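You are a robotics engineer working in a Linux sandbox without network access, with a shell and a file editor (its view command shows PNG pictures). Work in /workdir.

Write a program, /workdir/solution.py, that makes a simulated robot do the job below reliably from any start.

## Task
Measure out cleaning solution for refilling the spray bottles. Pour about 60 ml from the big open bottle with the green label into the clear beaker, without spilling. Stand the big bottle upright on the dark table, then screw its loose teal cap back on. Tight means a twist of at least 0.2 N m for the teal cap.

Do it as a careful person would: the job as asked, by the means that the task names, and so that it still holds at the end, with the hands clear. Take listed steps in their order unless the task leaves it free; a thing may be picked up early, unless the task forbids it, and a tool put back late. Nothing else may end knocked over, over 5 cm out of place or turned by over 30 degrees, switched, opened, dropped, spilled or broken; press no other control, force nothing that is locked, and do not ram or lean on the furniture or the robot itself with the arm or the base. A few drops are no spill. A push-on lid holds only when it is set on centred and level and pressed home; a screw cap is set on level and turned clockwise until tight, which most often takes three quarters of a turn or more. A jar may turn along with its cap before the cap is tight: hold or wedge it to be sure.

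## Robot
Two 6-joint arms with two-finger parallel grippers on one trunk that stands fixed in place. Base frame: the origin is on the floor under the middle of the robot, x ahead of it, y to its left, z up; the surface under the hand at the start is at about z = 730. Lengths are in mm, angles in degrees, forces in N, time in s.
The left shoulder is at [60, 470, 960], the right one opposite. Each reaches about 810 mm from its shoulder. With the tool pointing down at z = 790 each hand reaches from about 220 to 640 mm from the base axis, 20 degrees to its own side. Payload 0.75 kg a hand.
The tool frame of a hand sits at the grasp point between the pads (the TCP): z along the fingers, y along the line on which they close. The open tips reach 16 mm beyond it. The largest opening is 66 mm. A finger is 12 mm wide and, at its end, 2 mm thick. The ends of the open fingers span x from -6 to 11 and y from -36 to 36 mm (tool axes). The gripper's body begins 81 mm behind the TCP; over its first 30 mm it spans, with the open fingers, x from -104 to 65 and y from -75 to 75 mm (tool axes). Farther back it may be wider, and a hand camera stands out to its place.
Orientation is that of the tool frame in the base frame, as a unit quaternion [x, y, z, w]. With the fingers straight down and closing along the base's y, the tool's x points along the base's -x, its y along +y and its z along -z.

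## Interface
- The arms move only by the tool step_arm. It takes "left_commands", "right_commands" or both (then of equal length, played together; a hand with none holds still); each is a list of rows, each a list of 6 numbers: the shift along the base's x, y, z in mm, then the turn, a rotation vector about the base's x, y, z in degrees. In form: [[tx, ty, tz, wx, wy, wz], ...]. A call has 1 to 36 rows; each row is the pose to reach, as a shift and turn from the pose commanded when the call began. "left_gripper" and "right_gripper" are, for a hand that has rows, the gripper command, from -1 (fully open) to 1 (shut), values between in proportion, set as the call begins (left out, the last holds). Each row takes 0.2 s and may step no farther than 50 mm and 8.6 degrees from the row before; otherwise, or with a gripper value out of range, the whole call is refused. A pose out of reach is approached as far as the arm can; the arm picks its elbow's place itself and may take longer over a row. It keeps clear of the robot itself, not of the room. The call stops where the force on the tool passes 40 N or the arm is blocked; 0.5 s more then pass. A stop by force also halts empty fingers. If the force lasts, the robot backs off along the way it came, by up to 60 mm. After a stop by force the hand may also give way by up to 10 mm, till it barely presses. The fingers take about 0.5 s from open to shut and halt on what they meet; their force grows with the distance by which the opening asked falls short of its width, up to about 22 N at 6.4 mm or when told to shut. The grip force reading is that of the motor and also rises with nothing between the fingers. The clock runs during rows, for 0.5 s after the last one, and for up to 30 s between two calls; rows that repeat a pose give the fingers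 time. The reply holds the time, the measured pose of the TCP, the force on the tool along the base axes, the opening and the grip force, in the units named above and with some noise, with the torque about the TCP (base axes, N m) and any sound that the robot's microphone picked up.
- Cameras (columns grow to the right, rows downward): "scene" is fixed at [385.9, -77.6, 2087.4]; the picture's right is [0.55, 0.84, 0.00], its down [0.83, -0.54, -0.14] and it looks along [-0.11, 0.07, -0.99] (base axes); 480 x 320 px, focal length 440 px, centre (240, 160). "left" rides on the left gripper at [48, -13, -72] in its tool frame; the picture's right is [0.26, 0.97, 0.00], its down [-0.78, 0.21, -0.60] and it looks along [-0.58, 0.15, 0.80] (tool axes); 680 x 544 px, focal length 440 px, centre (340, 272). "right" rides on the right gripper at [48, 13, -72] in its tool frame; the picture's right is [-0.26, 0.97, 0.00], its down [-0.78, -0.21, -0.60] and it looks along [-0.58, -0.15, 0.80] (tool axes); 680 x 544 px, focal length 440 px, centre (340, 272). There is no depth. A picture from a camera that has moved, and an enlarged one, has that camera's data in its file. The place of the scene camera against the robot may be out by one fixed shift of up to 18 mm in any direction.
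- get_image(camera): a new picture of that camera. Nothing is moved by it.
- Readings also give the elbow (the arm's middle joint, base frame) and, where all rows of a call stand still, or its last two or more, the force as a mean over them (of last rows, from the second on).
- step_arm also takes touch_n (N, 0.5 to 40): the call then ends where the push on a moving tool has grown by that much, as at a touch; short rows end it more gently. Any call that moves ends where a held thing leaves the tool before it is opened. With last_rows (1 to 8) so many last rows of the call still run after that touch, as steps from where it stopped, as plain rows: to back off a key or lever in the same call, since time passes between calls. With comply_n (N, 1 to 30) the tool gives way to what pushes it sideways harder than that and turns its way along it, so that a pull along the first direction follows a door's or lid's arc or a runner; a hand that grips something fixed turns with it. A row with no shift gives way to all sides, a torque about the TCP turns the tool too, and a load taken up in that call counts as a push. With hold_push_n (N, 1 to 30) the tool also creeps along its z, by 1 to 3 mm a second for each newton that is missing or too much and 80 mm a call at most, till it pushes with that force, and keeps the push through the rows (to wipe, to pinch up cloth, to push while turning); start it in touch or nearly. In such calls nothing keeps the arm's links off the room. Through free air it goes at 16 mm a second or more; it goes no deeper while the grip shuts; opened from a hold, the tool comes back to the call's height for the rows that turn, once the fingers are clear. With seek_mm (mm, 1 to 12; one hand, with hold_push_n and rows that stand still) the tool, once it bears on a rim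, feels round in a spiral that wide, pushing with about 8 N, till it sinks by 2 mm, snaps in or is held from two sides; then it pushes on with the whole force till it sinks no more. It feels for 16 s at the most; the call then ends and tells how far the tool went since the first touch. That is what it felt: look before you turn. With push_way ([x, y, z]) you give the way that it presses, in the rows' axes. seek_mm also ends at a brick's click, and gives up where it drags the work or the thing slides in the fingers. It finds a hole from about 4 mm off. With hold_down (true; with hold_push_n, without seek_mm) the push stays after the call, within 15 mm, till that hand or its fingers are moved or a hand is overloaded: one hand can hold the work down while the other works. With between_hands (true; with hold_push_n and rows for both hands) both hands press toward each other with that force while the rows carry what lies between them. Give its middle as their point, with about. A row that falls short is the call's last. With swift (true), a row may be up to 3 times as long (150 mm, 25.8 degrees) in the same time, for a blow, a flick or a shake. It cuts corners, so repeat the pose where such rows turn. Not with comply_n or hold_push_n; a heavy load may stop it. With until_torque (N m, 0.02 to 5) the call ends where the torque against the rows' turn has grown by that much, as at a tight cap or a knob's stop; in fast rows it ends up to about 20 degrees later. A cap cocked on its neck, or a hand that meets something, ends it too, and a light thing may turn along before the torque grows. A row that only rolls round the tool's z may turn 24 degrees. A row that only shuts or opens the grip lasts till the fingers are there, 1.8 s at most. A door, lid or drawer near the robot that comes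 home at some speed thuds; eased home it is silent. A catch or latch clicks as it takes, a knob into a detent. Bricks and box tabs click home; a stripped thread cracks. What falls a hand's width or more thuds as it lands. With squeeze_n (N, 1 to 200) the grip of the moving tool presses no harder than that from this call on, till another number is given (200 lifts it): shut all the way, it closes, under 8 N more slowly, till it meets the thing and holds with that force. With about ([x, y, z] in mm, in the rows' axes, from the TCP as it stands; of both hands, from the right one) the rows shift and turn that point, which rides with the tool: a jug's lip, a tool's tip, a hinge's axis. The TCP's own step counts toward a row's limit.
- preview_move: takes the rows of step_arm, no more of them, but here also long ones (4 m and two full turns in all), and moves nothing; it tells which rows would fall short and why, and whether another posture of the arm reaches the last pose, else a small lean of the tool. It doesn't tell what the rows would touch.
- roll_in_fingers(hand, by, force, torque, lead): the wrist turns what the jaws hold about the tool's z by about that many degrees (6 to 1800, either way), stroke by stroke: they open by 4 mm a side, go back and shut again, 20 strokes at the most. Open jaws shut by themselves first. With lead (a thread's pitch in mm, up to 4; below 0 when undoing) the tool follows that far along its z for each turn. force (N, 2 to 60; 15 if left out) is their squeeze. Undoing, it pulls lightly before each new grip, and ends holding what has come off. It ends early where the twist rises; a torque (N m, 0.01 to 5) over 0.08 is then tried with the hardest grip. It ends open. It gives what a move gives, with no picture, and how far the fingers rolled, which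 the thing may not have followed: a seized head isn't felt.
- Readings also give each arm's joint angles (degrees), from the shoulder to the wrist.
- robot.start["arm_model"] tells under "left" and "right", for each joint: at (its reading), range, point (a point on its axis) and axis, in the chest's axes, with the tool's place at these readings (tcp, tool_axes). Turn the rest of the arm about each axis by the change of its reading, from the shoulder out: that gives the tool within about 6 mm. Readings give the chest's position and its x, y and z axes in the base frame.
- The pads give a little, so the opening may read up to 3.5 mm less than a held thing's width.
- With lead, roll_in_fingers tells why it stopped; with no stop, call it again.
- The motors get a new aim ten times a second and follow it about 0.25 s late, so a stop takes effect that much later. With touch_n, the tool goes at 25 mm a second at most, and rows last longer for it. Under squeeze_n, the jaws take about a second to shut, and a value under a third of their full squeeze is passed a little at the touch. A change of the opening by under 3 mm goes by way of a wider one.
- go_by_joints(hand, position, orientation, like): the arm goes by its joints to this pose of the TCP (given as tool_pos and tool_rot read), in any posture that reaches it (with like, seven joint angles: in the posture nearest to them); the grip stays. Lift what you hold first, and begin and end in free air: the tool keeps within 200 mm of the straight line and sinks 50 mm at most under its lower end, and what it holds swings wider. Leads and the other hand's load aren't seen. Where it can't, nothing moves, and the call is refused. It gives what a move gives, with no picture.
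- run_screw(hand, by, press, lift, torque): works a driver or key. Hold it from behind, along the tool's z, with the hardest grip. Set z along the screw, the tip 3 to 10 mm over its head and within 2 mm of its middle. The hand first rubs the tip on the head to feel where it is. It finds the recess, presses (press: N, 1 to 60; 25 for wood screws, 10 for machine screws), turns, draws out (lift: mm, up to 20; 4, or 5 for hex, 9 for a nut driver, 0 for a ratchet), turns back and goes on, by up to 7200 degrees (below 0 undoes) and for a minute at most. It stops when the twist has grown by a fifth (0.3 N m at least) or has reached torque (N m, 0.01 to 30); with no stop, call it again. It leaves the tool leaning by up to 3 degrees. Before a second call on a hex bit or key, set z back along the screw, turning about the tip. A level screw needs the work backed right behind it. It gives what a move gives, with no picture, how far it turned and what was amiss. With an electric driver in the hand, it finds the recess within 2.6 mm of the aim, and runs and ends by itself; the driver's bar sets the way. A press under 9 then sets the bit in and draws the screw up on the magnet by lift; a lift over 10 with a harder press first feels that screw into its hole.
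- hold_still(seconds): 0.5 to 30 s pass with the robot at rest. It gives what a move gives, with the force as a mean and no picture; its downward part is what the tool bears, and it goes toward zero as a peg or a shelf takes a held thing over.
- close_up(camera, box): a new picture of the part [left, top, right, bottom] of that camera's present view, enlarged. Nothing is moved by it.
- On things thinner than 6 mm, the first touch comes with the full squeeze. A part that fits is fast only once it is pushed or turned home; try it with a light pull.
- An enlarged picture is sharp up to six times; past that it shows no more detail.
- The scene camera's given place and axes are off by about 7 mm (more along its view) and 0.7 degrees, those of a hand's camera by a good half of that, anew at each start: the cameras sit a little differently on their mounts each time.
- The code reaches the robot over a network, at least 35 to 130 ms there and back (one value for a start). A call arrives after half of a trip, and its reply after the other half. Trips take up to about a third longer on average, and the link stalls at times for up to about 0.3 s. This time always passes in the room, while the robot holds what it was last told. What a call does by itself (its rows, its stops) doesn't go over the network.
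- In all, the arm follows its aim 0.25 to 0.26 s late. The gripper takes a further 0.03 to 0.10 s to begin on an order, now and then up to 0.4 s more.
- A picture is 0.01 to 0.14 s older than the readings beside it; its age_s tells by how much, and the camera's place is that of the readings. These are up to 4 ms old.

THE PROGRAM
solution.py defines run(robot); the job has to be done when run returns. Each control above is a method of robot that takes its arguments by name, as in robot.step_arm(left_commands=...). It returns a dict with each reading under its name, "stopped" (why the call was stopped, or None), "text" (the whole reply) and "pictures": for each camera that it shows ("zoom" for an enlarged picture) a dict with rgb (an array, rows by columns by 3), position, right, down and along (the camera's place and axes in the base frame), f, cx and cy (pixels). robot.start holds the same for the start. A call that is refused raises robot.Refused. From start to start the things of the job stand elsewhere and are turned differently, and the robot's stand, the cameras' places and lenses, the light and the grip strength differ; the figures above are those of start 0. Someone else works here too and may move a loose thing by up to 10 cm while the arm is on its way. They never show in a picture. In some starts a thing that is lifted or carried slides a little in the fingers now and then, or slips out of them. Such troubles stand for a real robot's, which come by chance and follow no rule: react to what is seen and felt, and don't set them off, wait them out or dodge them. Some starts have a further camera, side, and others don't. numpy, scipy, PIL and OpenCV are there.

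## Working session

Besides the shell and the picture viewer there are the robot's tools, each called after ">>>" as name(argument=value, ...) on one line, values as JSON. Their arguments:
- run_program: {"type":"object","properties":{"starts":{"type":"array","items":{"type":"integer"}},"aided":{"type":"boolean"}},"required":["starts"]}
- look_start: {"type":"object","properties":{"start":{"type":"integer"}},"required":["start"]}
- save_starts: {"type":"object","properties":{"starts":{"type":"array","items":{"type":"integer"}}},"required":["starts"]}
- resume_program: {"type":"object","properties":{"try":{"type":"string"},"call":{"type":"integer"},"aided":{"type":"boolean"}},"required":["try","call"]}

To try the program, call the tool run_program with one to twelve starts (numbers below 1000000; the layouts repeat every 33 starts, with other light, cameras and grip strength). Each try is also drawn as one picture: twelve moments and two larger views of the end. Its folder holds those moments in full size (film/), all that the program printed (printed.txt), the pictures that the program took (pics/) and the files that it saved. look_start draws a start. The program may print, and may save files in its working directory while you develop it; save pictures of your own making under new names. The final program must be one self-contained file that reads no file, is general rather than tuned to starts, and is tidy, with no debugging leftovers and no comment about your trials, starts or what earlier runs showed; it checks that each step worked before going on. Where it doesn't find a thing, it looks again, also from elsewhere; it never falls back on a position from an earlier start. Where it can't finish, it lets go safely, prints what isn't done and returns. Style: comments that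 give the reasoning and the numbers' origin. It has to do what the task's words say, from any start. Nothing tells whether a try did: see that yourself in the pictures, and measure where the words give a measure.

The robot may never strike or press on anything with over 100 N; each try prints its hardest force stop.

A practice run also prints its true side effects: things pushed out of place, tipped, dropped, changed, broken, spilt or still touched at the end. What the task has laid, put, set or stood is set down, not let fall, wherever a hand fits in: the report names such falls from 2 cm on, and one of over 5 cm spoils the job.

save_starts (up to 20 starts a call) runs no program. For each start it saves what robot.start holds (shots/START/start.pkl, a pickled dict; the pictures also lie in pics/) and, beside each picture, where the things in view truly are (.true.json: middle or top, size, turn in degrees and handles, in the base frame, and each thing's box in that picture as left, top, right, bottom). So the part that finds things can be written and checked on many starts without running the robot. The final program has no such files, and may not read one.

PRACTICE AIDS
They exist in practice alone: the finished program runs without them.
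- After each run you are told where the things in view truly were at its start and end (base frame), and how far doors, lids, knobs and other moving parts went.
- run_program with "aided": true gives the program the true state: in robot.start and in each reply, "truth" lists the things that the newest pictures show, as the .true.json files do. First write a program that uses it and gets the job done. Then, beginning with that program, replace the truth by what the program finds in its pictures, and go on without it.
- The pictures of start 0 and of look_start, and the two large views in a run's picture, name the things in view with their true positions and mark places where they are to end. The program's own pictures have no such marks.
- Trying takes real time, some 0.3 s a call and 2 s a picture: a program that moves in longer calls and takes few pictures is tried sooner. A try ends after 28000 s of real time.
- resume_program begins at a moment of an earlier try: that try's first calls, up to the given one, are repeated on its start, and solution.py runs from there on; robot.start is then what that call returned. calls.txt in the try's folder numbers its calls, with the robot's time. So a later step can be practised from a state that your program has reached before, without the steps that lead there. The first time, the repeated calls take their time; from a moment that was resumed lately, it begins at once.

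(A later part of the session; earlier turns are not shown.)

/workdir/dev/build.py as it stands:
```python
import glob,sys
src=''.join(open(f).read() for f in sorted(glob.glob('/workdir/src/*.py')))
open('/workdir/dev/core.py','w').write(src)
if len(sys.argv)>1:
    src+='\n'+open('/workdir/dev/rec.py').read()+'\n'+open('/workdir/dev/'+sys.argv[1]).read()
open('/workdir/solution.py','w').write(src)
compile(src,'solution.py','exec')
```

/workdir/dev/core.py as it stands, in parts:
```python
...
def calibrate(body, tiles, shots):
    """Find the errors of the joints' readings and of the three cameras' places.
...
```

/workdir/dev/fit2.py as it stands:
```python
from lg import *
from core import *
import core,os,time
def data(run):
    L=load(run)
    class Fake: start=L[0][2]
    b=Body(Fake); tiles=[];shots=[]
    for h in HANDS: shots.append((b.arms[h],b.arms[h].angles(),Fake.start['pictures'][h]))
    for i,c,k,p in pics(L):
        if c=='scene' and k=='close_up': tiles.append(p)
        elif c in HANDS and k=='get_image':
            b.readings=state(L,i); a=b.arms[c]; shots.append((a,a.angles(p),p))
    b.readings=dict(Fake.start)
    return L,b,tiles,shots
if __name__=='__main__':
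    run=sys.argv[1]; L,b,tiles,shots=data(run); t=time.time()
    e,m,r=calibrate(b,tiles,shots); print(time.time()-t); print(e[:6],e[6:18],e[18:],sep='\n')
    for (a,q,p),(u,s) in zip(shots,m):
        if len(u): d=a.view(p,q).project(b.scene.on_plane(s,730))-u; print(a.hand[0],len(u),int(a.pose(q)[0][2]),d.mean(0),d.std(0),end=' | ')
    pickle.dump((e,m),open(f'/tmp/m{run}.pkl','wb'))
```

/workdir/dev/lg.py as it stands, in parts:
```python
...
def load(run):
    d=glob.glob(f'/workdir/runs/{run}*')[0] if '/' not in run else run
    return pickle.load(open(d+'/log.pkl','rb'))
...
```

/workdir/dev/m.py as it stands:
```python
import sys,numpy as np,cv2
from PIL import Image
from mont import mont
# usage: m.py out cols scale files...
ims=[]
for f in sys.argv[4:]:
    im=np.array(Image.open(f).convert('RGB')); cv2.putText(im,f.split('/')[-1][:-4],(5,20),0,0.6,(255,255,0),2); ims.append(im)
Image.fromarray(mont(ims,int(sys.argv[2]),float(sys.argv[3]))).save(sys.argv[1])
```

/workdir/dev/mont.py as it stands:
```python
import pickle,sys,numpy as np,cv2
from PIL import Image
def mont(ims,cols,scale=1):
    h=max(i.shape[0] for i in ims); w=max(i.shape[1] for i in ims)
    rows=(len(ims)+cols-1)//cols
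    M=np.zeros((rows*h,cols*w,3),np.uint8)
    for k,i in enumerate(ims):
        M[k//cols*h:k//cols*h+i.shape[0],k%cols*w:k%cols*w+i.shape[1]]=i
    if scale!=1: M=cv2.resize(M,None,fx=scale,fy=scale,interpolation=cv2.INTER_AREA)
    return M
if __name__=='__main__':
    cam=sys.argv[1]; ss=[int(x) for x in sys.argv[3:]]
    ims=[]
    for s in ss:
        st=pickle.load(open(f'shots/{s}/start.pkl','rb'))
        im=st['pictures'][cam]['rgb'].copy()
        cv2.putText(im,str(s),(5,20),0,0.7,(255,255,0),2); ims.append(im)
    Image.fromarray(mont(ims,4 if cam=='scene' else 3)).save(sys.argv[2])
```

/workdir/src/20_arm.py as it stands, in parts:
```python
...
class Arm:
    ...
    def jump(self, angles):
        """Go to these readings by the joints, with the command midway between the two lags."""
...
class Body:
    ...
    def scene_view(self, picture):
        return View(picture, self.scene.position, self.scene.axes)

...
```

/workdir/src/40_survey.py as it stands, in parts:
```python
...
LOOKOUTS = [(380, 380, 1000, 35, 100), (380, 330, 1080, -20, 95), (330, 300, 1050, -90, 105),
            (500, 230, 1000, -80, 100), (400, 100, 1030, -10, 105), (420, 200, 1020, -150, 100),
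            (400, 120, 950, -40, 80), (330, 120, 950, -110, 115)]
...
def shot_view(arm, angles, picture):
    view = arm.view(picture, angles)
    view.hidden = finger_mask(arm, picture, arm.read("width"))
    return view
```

>>> run_program(starts=[33,36,37,39,42,44,46,48,52,54,59,60], aided=true)

```text
start 33: the program ran to its end; ended at 55 s after 62 calls; force stops 0; side effects: none; picture: runs/012_start33/film.png
truly, at the start (base frame, mm): solution bottle middle [382.0, -232.0, 808.0], turned 160.0 degrees; lab beaker middle [397.0, 159.0, 777.0], turned 18.0 degrees; dark table top [700.0, 92.0, 730.0], turned -180.0 degrees; white spray button middle [388.0, -355.0, 839.0], slid to -0.0 (shut 0.0, open 5.0); white spray head middle [388.0, -355.0, 807.0], turned 70.0 degrees; pink spray button middle [458.0, -381.0, 837.0], slid to -0.0 (shut 0.0, open 5.0); flip lid of the solution bottle middle [275.0, -200.0, 750.0], turned to -0.0 degrees (shut 0.0, open 150.0); teal cap middle [275.0, -200.0, 740.0], turned 180.0 degrees; pink spray head middle [458.0, -381.0, 805.0], turned -140.0 degrees; white-topped spray bottle middle [388.0, -355.0, 777.0], turned 70.0 degrees; purple spray button middle [515.0, -373.0, 837.0], slid to -0.0 (shut 0.0, open 5.0); dip tube of the white head middle [387.0, -351.0, 756.0], turned to -0.1 degrees (shut -32.0, open 32.0); purple spray head middle [515.0, -373.0, 805.0], turned -30.0 degrees; pink-topped spray bottle middle [458.0, -381.0, 776.0], turned -140.0 degrees; dip tube of the pink head middle [461.0, -379.0, 756.0], turned to -0.1 degrees (shut -32.0, open 32.0)
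truly, at the end (base frame, mm): solution bottle middle [382.0, -232.0, 808.0], turned 160.0 degrees; lab beaker middle [397.0, 159.0, 777.0], turned 18.0 degrees; dark table top [700.0, 92.0, 730.0], turned -180.0 degrees; white spray button middle [388.0, -355.0, 839.0], slid to -0.0 (shut 0.0, open 5.0); white spray head middle [388.0, -355.0, 807.0], turned 70.0 degrees; pink spray button middle [458.0, -381.0, 837.0], slid to -0.0 (shut 0.0, open 5.0); pink spray head middle [458.0, -381.0, 805.0], turned -140.0 degrees; purple spray button middle [515.0, -373.0, 837.0], slid to -0.0 (shut 0.0, open 5.0); white-topped spray bottle middle [388.0, -355.0, 777.0], turned 70.0 degrees; purple spray head middle [515.0, -373.0, 805.0], turned -30.0 degrees; dip tube of the white head middle [387.0, -351.0, 756.0], turned to -0.1 degrees (shut -32.0, open 32.0); pink-topped spray bottle middle [458.0, -381.0, 776.0], turned -140.0 degrees; blue spray button middle [570.0, 450.0, 837.0], slid to -0.0 (shut 0.0, open 5.0); dip tube of the pink head middle [461.0, -379.0, 756.0], turned to -0.1 degrees (shut -32.0, open 32.0); blue spray head middle [570.0, 450.0, 805.0], turned 0.0 degrees; purple-topped spray bottle middle [515.0, -373.0, 776.0], turned -30.0 degrees
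truly, parts that move: white spray button slides from 0 (shut) to 5 (open) mm: -0 at the start, -0 to -0 on the way, -0 at the end; pink spray button slides from 0 (shut) to 5 (open) mm: -0 at the start, -0 to -0 on the way, -0 at the end; flip lid of the solution bottle turns from 0 (shut) to 150 (open) degrees: -0 at the start, -0 to -0 on the way, -0 at the end; purple spray button slides from 0 (shut) to 5 (open) mm: -0 at the start, -0 to -0 on the way, -0 at the end; dip tube of the white head turns from -32 (shut) to 32 (open) degrees: -0.1 at the start, -0.1 to -0.1 on the way, -0.1 at the end; dip tube of the pink head turns from -32 (shut) to 32 (open) degrees: -0.1 at the start, -0.1 to -0.1 on the way, -0.1 at the end; blue spray button slides from 0 (shut) to 5 (open) mm: -0 at the start, -0 to -0 on the way, -0 at the end; green spray button slides from 0 (shut) to 5 (open) mm: -0 at the start, -0 to -0 on the way, -0 at the end
16

start 36: the program ran to its end; ended at 56 s after 62 calls; force stops 0; side effects: none; picture: runs/012_start36/film.png
truly, at the start (base frame, mm): solution bottle middle [577.0, 126.0, 808.0], turned 64.0 degrees; lab beaker middle [518.0, 255.0, 777.0], turned 2.0 degrees; dark table top [650.0, 92.0, 730.0], turned 180.0 degrees; flip lid of the solution bottle middle [400.0, -20.0, 750.0], turned to -0.0 degrees (shut 0.0, open 150.0); white spray button middle [512.0, -174.0, 839.0], slid to -0.0 (shut 0.0, open 5.0); teal cap middle [400.0, -20.0, 740.0], turned 180.0 degrees; white spray head middle [512.0, -174.0, 807.0], turned 70.0 degrees; white-topped spray bottle middle [512.0, -174.0, 777.0], turned 70.0 degrees; dip tube of the white head middle [511.0, -170.0, 756.0], turned to -0.1 degrees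 (shut -32.0, open 32.0); pink spray button middle [583.0, -201.0, 837.0], slid to -0.0 (shut 0.0, open 5.0); pink spray head middle [583.0, -201.0, 805.0], turned -140.0 degrees; blue spray button middle [520.0, 450.0, 837.0], slid to -0.0 (shut 0.0, open 5.0); blue spray head middle [520.0, 450.0, 805.0], turned 0.0 degrees; purple spray button middle [639.0, -192.0, 837.0], slid to -0.0 (shut 0.0, open 5.0); pink-topped spray bottle middle [583.0, -201.0, 776.0], turned -140.0 degrees; purple spray head middle [639.0, -192.0, 805.0], turned -30.0 degrees
truly, at the end (base frame, mm): solution bottle middle [577.0, 126.0, 808.0], turned 64.0 degrees; lab beaker middle [518.0, 255.0, 777.0], turned 2.0 degrees; dark table top [650.0, 92.0, 730.0], turned 180.0 degrees; blue spray button middle [520.0, 450.0, 837.0], slid to -0.0 (shut 0.0, open 5.0); blue spray head middle [520.0, 450.0, 805.0], turned 0.0 degrees; blue-topped spray bottle middle [520.0, 450.0, 776.0], turned 0.0 degrees; green spray button middle [630.0, 470.0, 839.0], slid to -0.0 (shut 0.0, open 5.0); green spray head middle [630.0, 470.0, 807.0], turned -120.0 degrees; white spray button middle [512.0, -174.0, 839.0], slid to -0.0 (shut 0.0, open 5.0)
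truly, parts that move: flip lid of the solution bottle turns from 0 (shut) to 150 (open) degrees: -0 at the start, -0 to -0 on the way, -0 at the end; white spray button slides from 0 (shut) to 5 (open) mm: -0 at the start, -0 to -0 on the way, -0 at the end; dip tube of the white head turns from -32 (shut) to 32 (open) degrees: -0.1 at the start, -0.1 to -0.1 on the way, -0.1 at the end; pink spray button slides from 0 (shut) to 5 (open) mm: -0 at the start, -0 to -0 on the way, -0 at the end; blue spray button slides from 0 (shut) to 5 (open) mm: -0 at the start, -0 to -0 on the way, -0 at the end; purple spray button slides from 0 (shut) to 5 (open) mm: -0 at the start, -0 to -0 on the way, -0 at the end; green spray button slides from 0 (shut) to 5 (open) mm: -0 at the start, -0 to -0 on the way, -0 at the end; dip tube of the green head turns from -32 (shut) to 32 (open) degrees: -0.1 at the start, -0.1 to -0.1 on the way, -0.1 at the end
16

start 37: the program ran to its end; ended at 54 s after 62 calls; force stops 0; side effects: none; picture: runs/012_start37/film.png
truly, at the start (base frame, mm): solution bottle middle [254.0, -112.0, 808.0], turned -69.0 degrees; lab beaker middle [422.0, -11.0, 777.0], turned 109.0 degrees; dark table top [650.0, 92.0, 730.0], turned 180.0 degrees; white spray button middle [381.0, -355.0, 839.0], slid to -0.0 (shut 0.0, open 5.0); pink spray button middle [451.0, -381.0, 837.0], slid to -0.0 (shut 0.0, open 5.0); white spray head middle [381.0, -355.0, 807.0], turned 70.0 degrees; purple spray button middle [508.0, -373.0, 837.0], slid to -0.0 (shut 0.0, open 5.0); pink spray head middle [451.0, -381.0, 805.0], turned -140.0 degrees; purple spray head middle [508.0, -373.0, 805.0], turned -30.0 degrees; white-topped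 spray bottle middle [381.0, -355.0, 777.0], turned 70.0 degrees; pink-topped spray bottle middle [451.0, -381.0, 776.0], turned -140.0 degrees; dip tube of the white head middle [380.0, -351.0, 756.0], turned to -0.1 degrees (shut -32.0, open 32.0); purple-topped spray bottle middle [508.0, -373.0, 776.0], turned -30.0 degrees; dip tube of the pink head middle [454.0, -379.0, 756.0], turned to -0.1 degrees (shut -32.0, open 32.0); dip tube of the purple head middle [504.0, -375.0, 756.0], turned to -0.1 degrees (shut -32.0, open 32.0); flip lid of the solution bottle middle [268.0, -200.0, 750.0], turned to -0.0 degrees (shut 0.0, open 150.0)
truly, at the end (base frame, mm): solution bottle middle [254.0, -112.0, 808.0], turned -69.0 degrees; lab beaker middle [422.0, -11.0, 777.0], turned 109.0 degrees; dark table top [650.0, 92.0, 730.0], turned 180.0 degrees; white spray button middle [381.0, -355.0, 839.0], slid to -0.0 (shut 0.0, open 5.0); white spray head middle [381.0, -355.0, 807.0], turned 70.0 degrees; pink spray button middle [451.0, -381.0, 837.0], slid to -0.0 (shut 0.0, open 5.0); pink spray head middle [451.0, -381.0, 805.0], turned -140.0 degrees; purple spray button middle [508.0, -373.0, 837.0], slid to -0.0 (shut 0.0, open 5.0); blue spray head middle [520.0, 450.0, 805.0], turned 0.0 degrees; white-topped spray bottle middle [381.0, -355.0, 777.0], turned 70.0 degrees; purple spray head middle [508.0, -373.0, 805.0], turned -30.0 degrees; dip tube of the white head middle [380.0, -351.0, 756.0], turned to -0.1 degrees (shut -32.0, open 32.0); pink-topped spray bottle middle [451.0, -381.0, 776.0], turned -140.0 degrees; dip tube of the pink head middle [454.0, -379.0, 756.0], turned to -0.1 degrees (shut -32.0, open 32.0); blue-topped spray bottle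 middle [520.0, 450.0, 776.0], turned 0.0 degrees; purple-topped spray bottle middle [508.0, -373.0, 776.0], turned -30.0 degrees
truly, parts that move: white spray button slides from 0 (shut) to 5 (open) mm: -0 at the start, -0 to -0 on the way, -0 at the end; pink spray button slides from 0 (shut) to 5 (open) mm: -0 at the start, -0 to -0 on the way, -0 at the end; purple spray button slides from 0 (shut) to 5 (open) mm: -0 at the start, -0 to -0 on the way, -0 at the end; dip tube of the white head turns from -32 (shut) to 32 (open) degrees: -0.1 at the start, -0.1 to -0.1 on the way, -0.1 at the end; dip tube of the pink head turns from -32 (shut) to 32 (open) degrees: -0.1 at the start, -0.1 to -0.1 on the way, -0.1 at the end; dip tube of the purple head turns from -32 (shut) to 32 (open) degrees: -0.1 at the start, -0.1 to -0.1 on the way, -0.1 at the end; flip lid of the solution bottle turns from 0 (shut) to 150 (open) degrees: -0 at the start, -0 to -0 on the way, -0 at the end; blue spray button slides from 0 (shut) to 5 (open) mm: -0 at the start, -0 to -0 on the way, -0 at the end
16

start 39: the program ran to its end; ended at 55 s after 62 calls; force stops 0; side effects: none; picture: runs/012_start39/film.png
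truly, at the start (base frame, mm): solution bottle middle [347.0, -70.0, 808.0], turned -16.0 degrees; lab beaker middle [378.0, 91.0, 777.0], turned -175.0 degrees; dark table top [650.0, 92.0, 730.0], turned -180.0 degrees; white spray button middle [336.0, -355.0, 839.0], slid to -0.0 (shut 0.0, open 5.0); white spray head middle [336.0, -355.0, 807.0], turned 70.0 degrees; pink spray button middle [406.0, -381.0, 837.0], slid to -0.0 (shut 0.0, open 5.0); purple spray button middle [463.0, -373.0, 837.0], slid to -0.0 (shut 0.0, open 5.0); pink spray head middle [406.0, -381.0, 805.0], turned -140.0 degrees; purple spray head middle [463.0, -373.0, 805.0], turned -30.0 degrees; white-topped spray bottle middle [336.0, -355.0, 777.0], turned 70.0 degrees; flip lid of the solution bottle middle [224.0, -200.0, 750.0], turned to -0.0 degrees (shut 0.0, open 150.0); dip tube of the white head middle [335.0, -351.0, 756.0], turned to -0.1 degrees (shut -32.0, open 32.0); pink-topped spray bottle middle [406.0, -381.0, 776.0], turned -140.0 degrees; purple-topped spray bottle middle [463.0, -373.0, 776.0], turned -30.0 degrees; dip tube of the pink head middle [409.0, -379.0, 756.0], turned to -0.1 degrees (shut -32.0, open 32.0); dip tube of the purple head middle [459.0, -374.0, 756.0], turned to -0.1 degrees (shut -32.0, open 32.0)
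truly, at the end (base frame, mm): solution bottle middle [347.0, -70.0, 808.0], turned -16.0 degrees; lab beaker middle [378.0, 91.0, 777.0], turned -175.0 degrees; dark table top [650.0, 92.0, 730.0], turned -180.0 degrees; white spray button middle [336.0, -355.0, 839.0], slid to -0.0 (shut 0.0, open 5.0); pink spray button middle [406.0, -381.0, 837.0], slid to -0.0 (shut 0.0, open 5.0); white spray head middle [336.0, -355.0, 807.0], turned 70.0 degrees; pink spray head middle [406.0, -381.0, 805.0], turned -140.0 degrees; white-topped spray bottle middle [336.0, -355.0, 777.0], turned 70.0 degrees; pink-topped spray bottle middle [406.0, -381.0, 776.0], turned -140.0 degrees; dip tube of the pink head middle [409.0, -379.0, 756.0], turned to -0.1 degrees (shut -32.0, open 32.0); purple-topped spray bottle middle [463.0, -373.0, 776.0], turned -30.0 degrees; dip tube of the purple head middle [459.0, -374.0, 756.0], turned to -0.1 degrees (shut -32.0, open 32.0)
truly, parts that move: white spray button slides from 0 (shut) to 5 (open) mm: -0 at the start, -0 to -0 on the way, -0 at the end; pink spray button slides from 0 (shut) to 5 (open) mm: -0 at the start, -0 to -0 on the way, -0 at the end; purple spray button slides from 0 (shut) to 5 (open) mm: -0 at the start, -0 to -0 on the way, -0 at the end; flip lid of the solution bottle turns from 0 (shut) to 150 (open) degrees: -0 at the start, -0 to -0 on the way, -0 at the end; dip tube of the white head turns from -32 (shut) to 32 (open) degrees: -0.1 at the start, -0.1 to -0.1 on the way, -0.1 at the end; dip tube of the pink head turns from -32 (shut) to 32 (open) degrees: -0.1 at the start, -0.1 to -0.1 on the way, -0.1 at the end; dip tube of the purple head turns from -32 (shut) to 32 (open) degrees: -0.1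 at the start, -0.1 to -0.1 on the way, -0.1 at the end; blue spray button slides from 0 (shut) to 5 (open) mm: -0 at the start, -0 to -0 on the way, -0 at the end
16

start 42: the program ran to its end; ended at 54 s after 62 calls; force stops 0; side effects: none; picture: runs/012_start42/film.png
truly, at the start (base frame, mm): solution bottle middle [566.0, -197.0, 808.0], turned 135.0 degrees; lab beaker middle [506.0, 14.0, 777.0], turned -178.0 degrees; dark table top [650.0, 92.0, 730.0], turned 180.0 degrees; white spray button middle [512.0, -426.0, 839.0], slid to -0.0 (shut 0.0, open 5.0); flip lid of the solution bottle middle [400.0, -271.0, 750.0], turned to -0.0 degrees (shut 0.0, open 150.0); white spray head middle [512.0, -426.0, 807.0], turned 70.0 degrees; teal cap middle [400.0, -271.0, 740.0], turned 180.0 degrees; pink spray button middle [583.0, -453.0, 837.0], slid to -0.0 (shut 0.0, open 5.0); white-topped spray bottle middle [512.0, -426.0, 777.0], turned 70.0 degrees; pink spray head middle [583.0, -453.0, 805.0], turned -140.0 degrees; dip tube of the white head middle [511.0, -422.0, 756.0], turned to -0.1 degrees (shut -32.0, open 32.0)
truly, at the end (base frame, mm): solution bottle middle [566.0, -197.0, 808.0], turned 135.0 degrees; lab beaker middle [506.0, 14.0, 777.0], turned -178.0 degrees; dark table top [650.0, 92.0, 730.0], turned 180.0 degrees; white spray button middle [512.0, -426.0, 839.0], slid to -0.0 (shut 0.0, open 5.0); white spray head middle [512.0, -426.0, 807.0], turned 70.0 degrees; blue spray head middle [520.0, 450.0, 805.0], turned 0.0 degrees; pink spray button middle [583.0, -453.0, 837.0], slid to -0.0 (shut 0.0, open 5.0); white-topped spray bottle middle [512.0, -426.0, 777.0], turned 70.0 degrees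; pink spray head middle [583.0, -453.0, 805.0], turned -140.0 degrees; blue-topped spray bottle middle [520.0, 450.0, 776.0], turned 0.0 degrees; dip tube of the white head middle [511.0, -422.0, 756.0], turned to -0.1 degrees (shut -32.0, open 32.0); flip lid of the solution bottle middle [400.0, -271.0, 750.0], turned to -0.0 degrees (shut 0.0, open 150.0); teal cap middle [400.0, -271.0, 740.0], turned 180.0 degrees; purple spray button middle [639.0, -444.0, 837.0], slid to -0.0 (shut 0.0, open 5.0); pink-topped spray bottle middle [583.0, -453.0, 776.0], turned -140.0 degrees; purple spray head middle [639.0, -444.0, 805.0], turned -30.0 degrees
truly, parts that move: white spray button slides from 0 (shut) to 5 (open) mm: -0 at the start, -0 to -0 on the way, -0 at the end; flip lid of the solution bottle turns from 0 (shut) to 150 (open) degrees: -0 at the start, -0 to -0 on the way, -0 at the end; pink spray button slides from 0 (shut) to 5 (open) mm: -0 at the start, -0 to -0 on the way, -0 at the end; dip tube of the white head turns from -32 (shut) to 32 (open) degrees: -0.1 at the start, -0.1 to -0.1 on the way, -0.1 at the end; purple spray button slides from 0 (shut) to 5 (open) mm: -0 at the start, -0 to -0 on the way, -0 at the end; blue spray button slides from 0 (shut) to 5 (open) mm: -0 at the start, -0 to -0 on the way, -0 at the end; green spray button slides from 0 (shut) to 5 (open) mm: -0 at the start, -0 to -0 on the way, -0 at the end; dip tube of the green head turns from -32 (shut) to 32 (open) degrees: -0.1 at the start, -0.1 to -0.1 on the way, -0.1 at the end
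16

start 44: the program ran to its end; ended at 58 s after 62 calls; force stops 0; side effects: none; picture: runs/012_start44/film.png
truly, at the start (base frame, mm): solution bottle middle [592.0, -135.0, 808.0], turned 70.0 degrees; lab beaker middle [546.0, 159.0, 777.0], turned 143.0 degrees; dark table top [700.0, 92.0, 730.0], turned -180.0 degrees; flip lid of the solution bottle middle [450.0, -259.0, 750.0], turned to -0.0 degrees (shut 0.0, open 150.0); teal cap middle [450.0, -259.0, 740.0], turned -180.0 degrees; white spray button middle [562.0, -414.0, 839.0], slid to -0.0 (shut 0.0, open 5.0); white spray head middle [562.0, -414.0, 807.0], turned 70.0 degrees; white-topped spray bottle middle [562.0, -414.0, 777.0], turned 70.0 degrees; dip tube of the white head middle [561.0, -410.0, 756.0], turned to -0.1 degrees (shut -32.0, open 32.0); pink spray button middle [633.0, -440.0, 837.0], slid to -0.0 (shut 0.0, open 5.0); blue spray button middle [570.0, 450.0, 837.0], slid to -0.0 (shut 0.0, open 5.0); pink spray head middle [633.0, -440.0, 805.0], turned -140.0 degrees; blue spray head middle [570.0, 450.0, 805.0], turned 0.0 degrees
truly, at the end (base frame, mm): solution bottle middle [592.0, -135.0, 808.0], turned 70.0 degrees; lab beaker middle [546.0, 159.0, 777.0], turned 143.0 degrees; dark table top [700.0, 92.0, 730.0], turned -180.0 degrees; white spray button middle [562.0, -414.0, 839.0], slid to -0.0 (shut 0.0, open 5.0); blue spray button middle [570.0, 450.0, 837.0], slid to -0.0 (shut 0.0, open 5.0); white spray head middle [562.0, -414.0, 807.0], turned 70.0 degrees; blue spray head middle [570.0, 450.0, 805.0], turned 0.0 degrees; pink spray button middle [633.0, -440.0, 837.0], slid to -0.0 (shut 0.0, open 5.0); white-topped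 spray bottle middle [562.0, -414.0, 777.0], turned 70.0 degrees; blue-topped spray bottle middle [570.0, 450.0, 776.0], turned 0.0 degrees; pink spray head middle [633.0, -440.0, 805.0], turned -140.0 degrees; dip tube of the white head middle [561.0, -410.0, 756.0], turned to -0.1 degrees (shut -32.0, open 32.0); flip lid of the solution bottle middle [450.0, -259.0, 750.0], turned to -0.0 degrees (shut 0.0, open 150.0); teal cap middle [450.0, -259.0, 740.0], turned -180.0 degrees
truly, parts that move: flip lid of the solution bottle turns from 0 (shut) to 150 (open) degrees: -0 at the start, -0 to -0 on the way, -0 at the end; white spray button slides from 0 (shut) to 5 (open) mm: -0 at the start, -0 to -0 on the way, -0 at the end; dip tube of the white head turns from -32 (shut) to 32 (open) degrees: -0.1 at the start, -0.1 to -0.1 on the way, -0.1 at the end; pink spray button slides from 0 (shut) to 5 (open) mm: -0 at the start, -0 to -0 on the way, -0 at the end; blue spray button slides from 0 (shut) to 5 (open) mm: -0 at the start, -0 to -0 on the way, -0 at the end; green spray button slides from 0 (shut) to 5 (open) mm: -0 at the start, -0 to -0 on the way, -0 at the end; dip tube of the green head turns from -32 (shut) to 32 (open) degrees: -0.1 at the start, -0.1 to -0.1 on the way, -0.1 at the end; purple spray button slides from 0 (shut) to 5 (open) mm: -0 at the start, -0 to -0 on the way, -0 at the end
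16

start 46: the program ran to its end; ended at 18 s after 25 calls; force stops 1, the hardest at 40 N; side effects: none; picture: runs/012_start46/film.png
truly, at the start (base frame, mm): solution bottle middle [577.0, -213.0, 808.0], turned -92.0 degrees; lab beaker middle [607.0, 65.0, 777.0], turned 129.0 degrees; dark table top [600.0, 92.0, 730.0], turned 180.0 degrees; flip lid of the solution bottle middle [480.0, -200.0, 750.0], turned to -0.0 degrees (shut 0.0, open 150.0); teal cap middle [480.0, -200.0, 740.0], turned 180.0 degrees; white spray button middle [592.0, -355.0, 839.0], slid to -0.0 (shut 0.0, open 5.0); blue spray button middle [470.0, 450.0, 837.0], slid to -0.0 (shut 0.0, open 5.0); white spray head middle [592.0, -355.0, 807.0], turned 70.0 degrees; blue spray head middle [470.0, 450.0, 805.0], turned 0.0 degrees
truly, at the end (base frame, mm): solution bottle middle [577.0, -213.0, 808.0], turned -92.0 degrees; lab beaker middle [607.0, 65.0, 777.0], turned 129.0 degrees; dark table top [600.0, 92.0, 730.0], turned 180.0 degrees; blue spray button middle [470.0, 450.0, 837.0], slid to -0.0 (shut 0.0, open 5.0); blue spray head middle [470.0, 450.0, 805.0], turned 0.0 degrees; white spray button middle [592.0, -355.0, 839.0], slid to -0.0 (shut 0.0, open 5.0); flip lid of the solution bottle middle [480.0, -200.0, 750.0], turned to -0.0 degrees (shut 0.0, open 150.0); white spray head middle [592.0, -355.0, 807.0], turned 70.0 degrees; teal cap middle [480.0, -200.0, 740.0], turned 180.0 degrees; blue-topped spray bottle middle [470.0, 450.0, 776.0], turned 0.0 degrees; folded duster middle [699.0, 285.0, 741.0]; green spray button middle [580.0, 470.0, 839.0], slid to -0.0 (shut 0.0, open 5.0); green spray head middle [580.0,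 470.0, 807.0], turned -120.0 degrees
truly, parts that move: flip lid of the solution bottle turns from 0 (shut) to 150 (open) degrees: -0 at the start, -0 to -0 on the way, -0 at the end; white spray button slides from 0 (shut) to 5 (open) mm: -0 at the start, -0 to -0 on the way, -0 at the end; blue spray button slides from 0 (shut) to 5 (open) mm: -0 at the start, -0 to -0 on the way, -0 at the end; green spray button slides from 0 (shut) to 5 (open) mm: -0 at the start, -0 to -0 on the way, -0 at the end; dip tube of the green head turns from -32 (shut) to 32 (open) degrees: -0.1 at the start, -0.1 to -0.1 on the way, -0.1 at the end
Traceback (most recent call last):
  File "solution.py", line 614, in run
    try: go(r)
         ~~^^^
  File "solution.py", line 651, in go
    shots=[s for a in b.arms.values() for s in tour(a,LOOKOUTS)]
                                               ~~~~^^^^^^^^^^^^
  File "solution.py", line 588, in tour
    arm.jump(angles)
    ~~~~~~~~^^^^^^^^
  File "solution.py", line 267, in jump
    raise Failure("the %s arm was stopped: %s" % (self.hand, reply["stopped"]))
<run_path>.Failure: the left arm was stopped: stopped (left hand): the force on the tool passed its limit at 40 N (the readings are from after the stop); the commanded pose is now the measured one

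start 48: the program ran to its end; ended at 55 s after 62 calls; force stops 0; side effects: none; picture: runs/012_start48/film.png
truly, at the start (base frame, mm): solution bottle middle [412.0, 37.0, 808.0], turned -17.0 degrees; lab beaker middle [301.0, 321.0, 777.0], turned 95.0 degrees; dark table top [430.0, 489.0, 730.0], turned -135.0 degrees; white spray button middle [521.0, -52.0, 839.0], slid to -0.0 (shut 0.0, open 5.0); white spray head middle [521.0, -52.0, 807.0], turned 115.0 degrees; flip lid of the solution bottle middle [332.0, -21.0, 750.0], turned to -0.0 degrees (shut 0.0, open 150.0); teal cap middle [332.0, -21.0, 740.0], turned -135.0 degrees; pink spray button middle [589.0, -21.0, 837.0], slid to -0.0 (shut 0.0, open 5.0); white-topped spray bottle middle [521.0, -52.0, 777.0], turned 115.0 degrees; pink spray head middle [589.0, -21.0, 805.0], turned -95.0 degrees; dip tube of the white head middle [518.0, -49.0, 756.0], turned to -0.1 degrees (shut -32.0, open 32.0); purple spray button middle [624.0, 25.0, 837.0], slid to -0.0 (shut 0.0, open 5.0); purple spray head middle [624.0, 25.0, 805.0], turned 15.0 degrees; pink-topped spray bottle middle [589.0, -21.0, 776.0], turned -95.0 degrees; dip tube of the pink head middle [590.0, -17.0, 756.0], turned to -0.1 degrees (shut -32.0, open 32.0); purple-topped spray bottle middle [624.0, 25.0, 776.0], turned 15.0 degrees
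truly, at the end (base frame, mm): solution bottle middle [412.0, 37.0, 808.0], turned -17.0 degrees; lab beaker middle [301.0, 321.0, 777.0], turned 95.0 degrees; dark table top [430.0, 489.0, 730.0], turned -135.0 degrees; blue spray button middle [85.0, 651.0, 837.0], slid to -0.0 (shut 0.0, open 5.0); blue spray head middle [85.0, 651.0, 805.0], turned 45.0 degrees; green spray head middle [148.0, 742.0, 807.0], turned -75.0 degrees; folded duster middle [363.0, 696.0, 741.0]; blue-topped spray bottle middle [85.0, 651.0, 776.0], turned 45.0 degrees
truly, parts that move: white spray button slides from 0 (shut) to 5 (open) mm: -0 at the start, -0 to -0 on the way, -0 at the end; flip lid of the solution bottle turns from 0 (shut) to 150 (open) degrees: -0 at the start, -0 to -0 on the way, -0 at the end; pink spray button slides from 0 (shut) to 5 (open) mm: -0 at the start, -0 to -0 on the way, -0 at the end; dip tube of the white head turns from -32 (shut) to 32 (open) degrees: -0.1 at the start, -0.1 to -0.1 on the way, -0.1 at the end; purple spray button slides from 0 (shut) to 5 (open) mm: -0 at the start, -0 to -0 on the way, -0 at the end; dip tube of the pink head turns from -32 (shut) to 32 (open) degrees: -0.1 at the start, -0.1 to -0.1 on the way, -0.1 at the end; blue spray button slides from 0 (shut) to 5 (open) mm: -0 at the start, -0 to -0 on the way, -0 at the end; green spray button slides from 0 (shut) to 5 (open) mm: -0 at the start, -0 to -0 on the way, -0 at the end
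16

start 52: the program ran to its end; ended at 56 s after 62 calls; force stops 0; side effects: none; picture: runs/012_start52/film.png
truly, at the start (base frame, mm): solution bottle middle [409.0, -52.0, 808.0], turned 8.0 degrees; lab beaker middle [585.0, -48.0, 777.0], turned -93.0 degrees; dark table top [700.0, 92.0, 730.0], turned 180.0 degrees; flip lid of the solution bottle middle [419.0, -200.0, 750.0], turned to -0.0 degrees (shut 0.0, open 150.0); teal cap middle [419.0, -200.0, 740.0], turned 180.0 degrees; white spray button middle [532.0, -355.0, 839.0], slid to -0.0 (shut 0.0, open 5.0); white spray head middle [532.0, -355.0, 807.0], turned 70.0 degrees
truly, at the end (base frame, mm): solution bottle middle [409.0, -52.0, 808.0], turned 8.0 degrees; lab beaker middle [585.0, -48.0, 777.0], turned -93.0 degrees; white spray button middle [532.0, -355.0, 839.0], slid to -0.0 (shut 0.0, open 5.0); white spray head middle [532.0, -355.0, 807.0], turned 70.0 degrees; pink spray button middle [602.0, -381.0, 837.0], slid to -0.0 (shut 0.0, open 5.0); pink spray head middle [602.0, -381.0, 805.0], turned -140.0 degrees; white-topped spray bottle middle [532.0, -355.0, 777.0], turned 70.0 degrees; blue-topped spray bottle middle [570.0, 450.0, 776.0], turned 0.0 degrees; dip tube of the white head middle [531.0, -351.0, 756.0], turned to -0.1 degrees (shut -32.0, open 32.0)
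truly, parts that move: flip lid of the solution bottle turns from 0 (shut) to 150 (open) degrees: -0 at the start, -0 to -0 on the way, -0 at the end; white spray button slides from 0 (shut) to 5 (open) mm: -0 at the start, -0 to -0 on the way, -0 at the end; blue spray button slides from 0 (shut) to 5 (open) mm: -0 at the start, -0 to -0 on the way, -0 at the end; pink spray button slides from 0 (shut) to 5 (open) mm: -0 at the start, -0 to -0 on the way, -0 at the end; dip tube of the white head turns from -32 (shut) to 32 (open) degrees: -0.1 at the start, -0.1 to -0.1 on the way, -0.1 at the end; green spray button slides from 0 (shut) to 5 (open) mm: -0 at the start, -0 to -0 on the way, -0 at the end; dip tube of the green head turns from -32 (shut) to 32 (open) degrees: -0.1 at the start, -0.1 to -0.1 on the way, -0.1 at the end; purple spray button slides from 0 (shut) to 5 (open) mm: -0 at the start, -0 to -0 on the way, -0 at the end
16

start 54: the program ran to its end; ended at 54 s after 62 calls; force stops 0; side effects: none; picture: runs/012_start54/film.png
truly, at the start (base frame, mm): solution bottle middle [405.0, -54.0, 808.0], turned -172.0 degrees; lab beaker middle [293.0, 114.0, 777.0], turned -128.0 degrees; dark table top [650.0, 92.0, 730.0], turned -180.0 degrees; white spray button middle [387.0, -355.0, 839.0], slid to -0.0 (shut 0.0, open 5.0); white spray head middle [387.0, -355.0, 807.0], turned 70.0 degrees; pink spray head middle [457.0, -381.0, 805.0], turned -140.0 degrees; white-topped spray bottle middle [387.0, -355.0, 777.0], turned 70.0 degrees; dip tube of the white head middle [386.0, -351.0, 756.0], turned to -0.1 degrees (shut -32.0, open 32.0); blue spray button middle [520.0, 450.0, 837.0], slid to -0.0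 (shut 0.0, open 5.0); blue spray head middle [520.0, 450.0, 805.0], turned 0.0 degrees; pink-topped spray bottle middle [457.0, -381.0, 776.0], turned -140.0 degrees; dip tube of the pink head middle [460.0, -379.0, 756.0], turned to -0.1 degrees (shut -32.0, open 32.0); purple-topped spray bottle middle [514.0, -373.0, 776.0], turned -30.0 degrees
truly, at the end (base frame, mm): solution bottle middle [405.0, -54.0, 808.0], turned -172.0 degrees; lab beaker middle [293.0, 114.0, 777.0], turned -128.0 degrees; white spray button middle [387.0, -355.0, 839.0], slid to -0.0 (shut 0.0, open 5.0); white spray head middle [387.0, -355.0, 807.0], turned 70.0 degrees; pink spray button middle [457.0, -381.0, 837.0], slid to -0.0 (shut 0.0, open 5.0); pink spray head middle [457.0, -381.0, 805.0], turned -140.0 degrees; blue spray button middle [520.0, 450.0, 837.0], slid to -0.0 (shut 0.0, open 5.0); purple spray button middle [514.0, -373.0, 837.0], slid to -0.0 (shut 0.0, open 5.0); blue spray head middle [520.0, 450.0, 805.0], turned 0.0 degrees; white-topped spray bottle middle [387.0, -355.0, 777.0], turned 70.0 degrees; purple spray head middle [514.0, -373.0, 805.0], turned -30.0 degrees; dip tube of the white head middle [386.0, -351.0, 756.0], turned to -0.1 degrees (shut -32.0, open 32.0); pink-topped spray bottle middle [457.0, -381.0, 776.0], turned -140.0 degrees; dip tube of the pink head middle [460.0, -379.0, 756.0], turned to -0.1 degrees (shut -32.0, open 32.0); blue-topped spray bottle middle [520.0, 450.0, 776.0], turned 0.0 degrees; purple-topped spray bottle middle [514.0, -373.0, 776.0], turned -30.0 degrees
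truly, parts that move: white spray button slides from 0 (shut) to 5 (open) mm: -0 at the start, -0 to -0 on the way, -0 at the end; dip tube of the white head turns from -32 (shut) to 32 (open) degrees: -0.1 at the start, -0.1 to -0.1 on the way, -0.1 at the end; blue spray button slides from 0 (shut) to 5 (open) mm: -0 at the start, -0 to -0 on the way, -0 at the end; dip tube of the pink head turns from -32 (shut) to 32 (open) degrees: -0.1 at the start, -0.1 to -0.1 on the way, -0.1 at the end; dip tube of the purple head turns from -32 (shut) to 32 (open) degrees: -0.1 at the start, -0.1 to -0.1 on the way, -0.1 at the end; flip lid of the solution bottle turns from 0 (shut) to 150 (open) degrees: -0 at the start, -0 to -0 on the way, -0 at the end; green spray button slides from 0 (shut) to 5 (open) mm: -0 at the start, -0 to -0 on the way, -0 at the end; dip tube of the green head turns from -32 (shut) to 32 (open) degrees: -0.1 at the start, -0.1 to -0.1 on the way, -0.1 at the end
16

start 59: the program ran to its end; ended at 58 s after 62 calls; force stops 0; side effects: none; picture: runs/012_start59/film.png
truly, at the start (base frame, mm): solution bottle middle [395.0, -209.0, 808.0], turned -74.0 degrees; lab beaker middle [393.0, 13.0, 777.0], turned -36.0 degrees; dark table top [650.0, 42.0, 730.0], turned -180.0 degrees; white spray button middle [512.0, -525.0, 839.0], slid to -0.0 (shut 0.0, open 5.0); flip lid of the solution bottle middle [400.0, -370.0, 750.0], turned to -0.0 degrees (shut 0.0, open 150.0); white spray head middle [512.0, -525.0, 807.0], turned 70.0 degrees; teal cap middle [400.0, -370.0, 740.0], turned -180.0 degrees; white-topped spray bottle middle [512.0, -525.0, 777.0], turned 70.0 degrees; pink spray button middle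 [583.0, -552.0, 837.0], slid to -0.0 (shut 0.0, open 5.0); dip tube of the white head middle [511.0, -521.0, 756.0], turned to -0.1 degrees (shut -32.0, open 32.0); pink spray head middle [583.0, -552.0, 805.0], turned -140.0 degrees; purple spray button middle [639.0, -543.0, 837.0], slid to -0.0 (shut 0.0, open 5.0); purple spray head middle [639.0, -543.0, 805.0], turned -30.0 degrees; pink-topped spray bottle middle [583.0, -552.0, 776.0], turned -140.0 degrees; dip tube of the pink head middle [586.0, -550.0, 756.0], turned to -0.1 degrees (shut -32.0, open 32.0)
truly, at the end (base frame, mm): solution bottle middle [395.0, -209.0, 808.0], turned -74.0 degrees; lab beaker middle [393.0, 13.0, 777.0], turned -36.0 degrees; dark table top [650.0, 42.0, 730.0], turned -180.0 degrees; white spray button middle [512.0, -525.0, 839.0], slid to -0.0 (shut 0.0, open 5.0); blue spray button middle [520.0, 400.0, 837.0], slid to -0.0 (shut 0.0, open 5.0); white spray head middle [512.0, -525.0, 807.0], turned 70.0 degrees; blue spray head middle [520.0, 400.0, 805.0], turned 0.0 degrees; flip lid of the solution bottle middle [400.0, -370.0, 750.0], turned to -0.0 degrees (shut 0.0, open 150.0); teal cap middle [400.0, -370.0, 740.0], turned -180.0 degrees; pink spray button middle [583.0, -552.0, 837.0], slid to -0.0 (shut 0.0, open 5.0); white-topped spray bottle middle [512.0, -525.0, 777.0], turned 70.0 degrees; blue-topped spray bottle middle [520.0, 400.0, 776.0], turned 0.0 degrees; pink spray head middle [583.0, -552.0, 805.0], turned -140.0 degrees; dip tube of the white head middle [511.0, -521.0, 756.0], turned to -0.1 degrees (shut -32.0, open 32.0); purple spray button middle [639.0, -543.0, 837.0], slid to -0.0 (shut 0.0, open 5.0); pink-topped spray bottle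 middle [583.0, -552.0, 776.0], turned -140.0 degrees
truly, parts that move: white spray button slides from 0 (shut) to 5 (open) mm: -0 at the start, -0 to -0 on the way, -0 at the end; flip lid of the solution bottle turns from 0 (shut) to 150 (open) degrees: -0 at the start, -0 to -0 on the way, -0 at the end; pink spray button slides from 0 (shut) to 5 (open) mm: -0 at the start, -0 to -0 on the way, -0 at the end; dip tube of the white head turns from -32 (shut) to 32 (open) degrees: -0.1 at the start, -0.1 to -0.1 on the way, -0.1 at the end; purple spray button slides from 0 (shut) to 5 (open) mm: -0 at the start, -0 to -0 on the way, -0 at the end; dip tube of the pink head turns from -32 (shut) to 32 (open) degrees: -0.1 at the start, -0.1 to -0.1 on the way, -0.1 at the end; blue spray button slides from 0 (shut) to 5 (open) mm: -0 at the start, -0 to -0 on the way, -0 at the end; green spray button slides from 0 (shut) to 5 (open) mm: -0 at the start, -0 to -0 on the way, -0 at the end
16

start 60: the program ran to its end; ended at 56 s after 62 calls; force stops 0; side effects: none; picture: runs/012_start60/film.png
truly, at the start (base frame, mm): solution bottle middle [587.0, -115.0, 808.0], turned 149.0 degrees; lab beaker middle [562.0, 10.0, 777.0], turned 95.0 degrees; dark table top [650.0, 92.0, 730.0], turned 180.0 degrees; flip lid of the solution bottle middle [577.0, -200.0, 750.0], turned to -0.0 degrees (shut 0.0, open 150.0); teal cap middle [577.0, -200.0, 740.0], turned 180.0 degrees; white spray button middle [689.0, -355.0, 839.0], slid to -0.0 (shut 0.0, open 5.0); white spray head middle [689.0, -355.0, 807.0], turned 70.0 degrees; white-topped spray bottle middle [689.0, -355.0, 777.0], turned 70.0 degrees; dip tube of the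 white head middle [688.0, -351.0, 756.0], turned to -0.1 degrees (shut -32.0, open 32.0)
truly, at the end (base frame, mm): solution bottle middle [587.0, -115.0, 808.0], turned 149.0 degrees; lab beaker middle [562.0, 10.0, 777.0], turned 95.0 degrees; dark table top [650.0, 92.0, 730.0], turned 180.0 degrees; blue spray button middle [520.0, 450.0, 837.0], slid to -0.0 (shut 0.0, open 5.0); blue spray head middle [520.0, 450.0, 805.0], turned 0.0 degrees; blue-topped spray bottle middle [520.0, 450.0, 776.0], turned 0.0 degrees; green spray button middle [630.0, 470.0, 839.0], slid to -0.0 (shut 0.0, open 5.0); green spray head middle [630.0, 470.0, 807.0], turned -120.0 degrees
truly, parts that move: flip lid of the solution bottle turns from 0 (shut) to 150 (open) degrees: -0 at the start, -0 to -0 on the way, -0 at the end; white spray button slides from 0 (shut) to 5 (open) mm: -0 at the start, -0 to -0 on the way, -0 at the end; dip tube of the white head turns from -32 (shut) to 32 (open) degrees: -0.1 at the start, -0.1 to -0.1 on the way, -0.1 at the end; blue spray button slides from 0 (shut) to 5 (open) mm: -0 at the start, -0 to -0 on the way, -0 at the end; green spray button slides from 0 (shut) to 5 (open) mm: -0 at the start, -0 to -0 on the way, -0 at the end; dip tube of the green head turns from -32 (shut) to 32 (open) degrees: -0.1 at the start, -0.1 to -0.1 on the way, -0.1 at the end; pink spray button slides from 0 (shut) to 5 (open) mm: -0 at the start, -0 to -0 on the way, -0 at the end
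16
```

```bash
cd /workdir
cat > /tmp/t.py <<'E'
import sys; sys.path.insert(0,'/workdir/dev')
from lg import *
L=load('012_start46')
for i in range(len(L)-7,len(L)):
    n,k,o=L[i]
    if n!='get_image': print(i,n,np.round(k.get('position',0)),{a:o[a] for a in('time_s','left_tool_pos','left_joint angles','left_wrist_force','left_torque')})
for d in sorted(glob.glob('/workdir/runs/012*')):
    L=load(d); print(d[-2:],[int(np.linalg.norm(o[k['hand']+'_wrist_force'])) for n,k,o in L if n=='go_by_joints'])
E
python3 /tmp/t.py; ls runs/012_start46/film; python3 dev/m.py /tmp/a.png 3 0.7 $(ls runs/012_start46/film/* | tail -3)
```

```text
19 go_by_joints [ 329.  300. 1059.] {'time_s': 11.3, 'left_tool_pos': [332.1, 298.9, 1048.4], 'left_joint angles': [39.2, -1.1, 0.0, 94.8, -11.4, 96.2, -50.7], 'left_wrist_force': [13.9, -11.8, 5.3], 'left_torque': [0.15, 0.3, 0.05]}
20 hold_still 0 {'time_s': 12.4, 'left_tool_pos': [331.9, 299.0, 1048.4], 'left_joint angles': [39.3, -1.1, 0.0, 94.9, -11.5, 96.2, -50.8], 'left_wrist_force': [11.9, -9.7, 4.6], 'left_torque': [0.04, 0.27, 0.08]}
22 go_by_joints [ 500.  230. 1013.] {'time_s': 14.2, 'left_tool_pos': [497.7, 230.3, 1006.5], 'left_joint angles': [31.7, 35.0, 0.0, 48.9, -7.7, 102.0, -49.9], 'left_wrist_force': [-24.4, 15.6, -9.6], 'left_torque': [-0.06, -0.36, -0.08]}
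23 hold_still 0 {'time_s': 15.3, 'left_tool_pos': [498.1, 230.1, 1006.5], 'left_joint angles': [31.7, 35.1, 0.0, 48.7, -7.7, 102.0, -49.9], 'left_wrist_force': [-24.3, 13.8, -10.1], 'left_torque': [-0.08, -0.37, -0.08]}
25 go_by_joints [ 399.  101. 1043.] {'time_s': 17.6, 'left_tool_pos': [412.8, 95.7, 1020.3], 'left_joint angles': [43.6, 48.4, 0.0, 21.9, 9.3, 119.0, 35.8], 'left_wrist_force': [22.7, -22.0, 5.8], 'left_torque': [0.11, 0.22, -0.03]}
33 [13, 14, 11, 16, 15, 26, 4, 21, 7, 20, 11, 11, 15, 16, 26, 38, 21, 5, 19, 12]
36 [11, 14, 13, 16, 16, 27, 20, 20, 4, 20, 12, 13, 16, 17, 28, 21, 22, 7, 19, 13]
37 [14, 12, 14, 17, 16, 30, 26, 21, 8, 22, 13, 13, 17, 16, 28, 9, 21, 7, 20, 13]
39 [14, 14, 13, 18, 17, 28, 16, 23, 7, 22, 14, 14, 17, 17, 30, 4, 23, 8, 22, 13]
42 [14, 15, 15, 18, 16, 28, 5, 22, 8, 22, 13, 15, 19, 18, 30, 24, 23, 7, 22, 15]
44 [13, 14, 14, 18, 18, 29, 24, 23, 6, 21, 14, 15, 18, 18, 29, 5, 23, 8, 21, 13]
46 [15, 13, 16, 19, 18, 30, 32]
48 [13, 15, 14, 17, 17, 30, 22, 22, 8, 21, 15, 14, 17, 17, 31, 25, 22, 4, 22, 13]
52 [14, 14, 14, 18, 17, 31, 23, 22, 8, 22, 13, 12, 16, 16, 25, 17, 20, 6, 19, 13]
54 [13, 14, 14, 17, 17, 27, 11, 22, 7, 21, 13, 15, 18, 18, 31, 16, 22, 4, 22, 13]
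59 [12, 12, 9, 15, 15, 24, 17, 19, 5, 18, 12, 13, 16, 16, 27, 6, 20, 7, 20, 14]
60 [13, 13, 11, 16, 16, 26, 15, 20, 6, 19, 12, 14, 17, 17, 28, 10, 21, 7, 21, 14]
00_0s.png
01_0s.png
02_4s.png
03_4s.png
04_4s.png
05_10s.png
06_10s.png
07_15s.png
08_15s.png
09_15s.png
10_18s.png
11_18s.png
```

View /tmp/a.png

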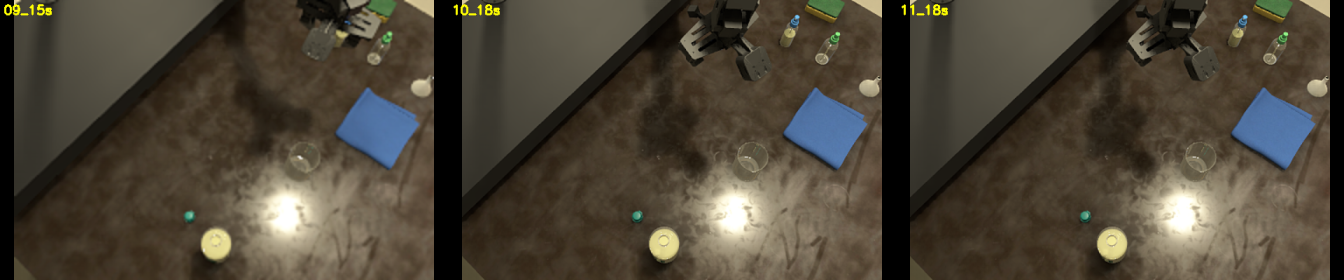

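```bash
cd /workdir
sed -i 's/(500, 230, 1000, -80, 100), (400, 100, 1030, -10, 105)/(470, 250, 990, -80, 95), (380, 130, 1010, -10, 92)/' src/40_survey.py
cat > dev/sv.py <<'E'
from fit2 import *
import json
RUNS=[33,36,37,39,42,44,48,52,54,59,60]
def getcal(b): return (b.scene.position,b.scene.axes,[(a.offsets,a.camera_place,a.camera_axes,a.base_shift) for a in b.arms.values()])
def setcal(b,x):
    b.scene.position,b.scene.axes,A=x
    for a,y in zip(b.arms.values(),A): a.offsets,a.camera_place,a.camera_axes,a.base_shift=y
def survey(s):
    run=f'012_start{s}'; L,b,tiles,shots=data(run); f=f'/workdir/runs/{run}/cal.pkl'
    if not os.path.exists(f):
        t=time.time(); e,m,r=calibrate(b,tiles,shots); pickle.dump(getcal(b),open(f,'wb')); print(s,int(time.time()-t),[len(x[0]) for x in m],e[:3],e[18:21],e[33:36])
    setcal(b,pickle.load(open(f,'rb')))
    T={}
    for n,k,o in L:
        for t in o.get('truth',[]) or []: T[t['name']]=t
    return b,[b.scene_view(t) for t in tiles]+[shot_view(*x) for x in shots],T
if __name__=='__main__':
    for s in RUNS[int(sys.argv[1])::2]: survey(s)
E
python3 dev/build.py; export OMP_NUM_THREADS=1; (python3 dev/sv.py 0 > /tmp/o1 & python3 dev/sv.py 1 > /tmp/o2; wait); cat /tmp/o1 /tmp/o2
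```

```text
33 23 [231, 50, 106, 206, 195, 123, 198, 65, 103, 74, 0, 42, 82, 113, 146, 64, 152, 64] [ 5.76  2.6  -2.89] [-0.12 -0.26 -1.83] [ 0.07  0.23 -2.25]
37 25 [324, 261, 104, 257, 179, 305, 257, 105, 263, 57, 99, 325, 193, 292, 316, 103, 199, 88] [ -8.16 -12.37 -13.92] [ 0.17  2.33 -1.69] [-0.1  -1.85 -1.11]
42 26 [157, 99, 69, 127, 226, 106, 151, 144, 78, 130, 63, 66, 215, 92, 137, 132, 77, 122] [  8.26 -11.15  -3.54] [-0.24 -2.56  2.89] [0.16 3.58 1.16]
48 21 [132, 26, 120, 184, 143, 98, 84, 82, 55, 76, 0, 0, 72, 64, 18, 26, 62, 16] [ 9.95 14.97  1.13] [ 0.09 -0.56  0.4 ] [-0.17  0.44  0.64]
54 23 [71, 91, 65, 65, 89, 26, 55, 63, 18, 42, 28, 15, 87, 38, 63, 75, 0, 55] [-18.14  -1.81  -5.88] [ 0.   -1.54 -0.28] [0.11 1.6  0.25]
60 24 [270, 96, 72, 171, 247, 132, 178, 167, 104, 141, 61, 67, 223, 136, 154, 114, 90, 115] [-9.82 10.   -2.22] [0.01 0.53 0.08] [ 0.07 -0.63  0.75]
36 21 [132, 168, 75, 84, 248, 96, 96, 163, 77, 101, 61, 95, 273, 114, 169, 138, 82, 116] [ 7.82 -5.75 -5.39] [-0.06 -1.24 -0.58] [-0.01  1.36 -1.94]
39 19 [119, 0, 28, 30, 95, 61, 75, 62, 47, 31, 0, 0, 82, 55, 47, 56, 35, 53] [-0.43  6.38 -6.42] [-0.1  -0.45 -1.89] [0.1  0.38 0.26]
44 23 [208, 111, 97, 208, 236, 135, 162, 112, 81, 87, 56, 56, 183, 103, 163, 114, 106, 103] [ 2.38 12.37 -7.84] [ 0.24  0.95 -0.24] [-0.26 -1.12 -0.54]
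52 21 [97, 293, 0, 34, 101, 121, 89, 76, 132, 61, 99, 230, 124, 126, 249, 62, 83, 71] [-14.98  -1.59  -7.32] [ 0.14  0.01 -0.72] [-0.03  0.01 -3.03]
59 25 [203, 49, 76, 113, 201, 155, 137, 113, 83, 85, 71, 76, 163, 121, 109, 89, 95, 97] [ -4.66   3.25 -12.24] [ 0.16 -1.58 -2.23] [-0.11  1.48 -1.37]
```

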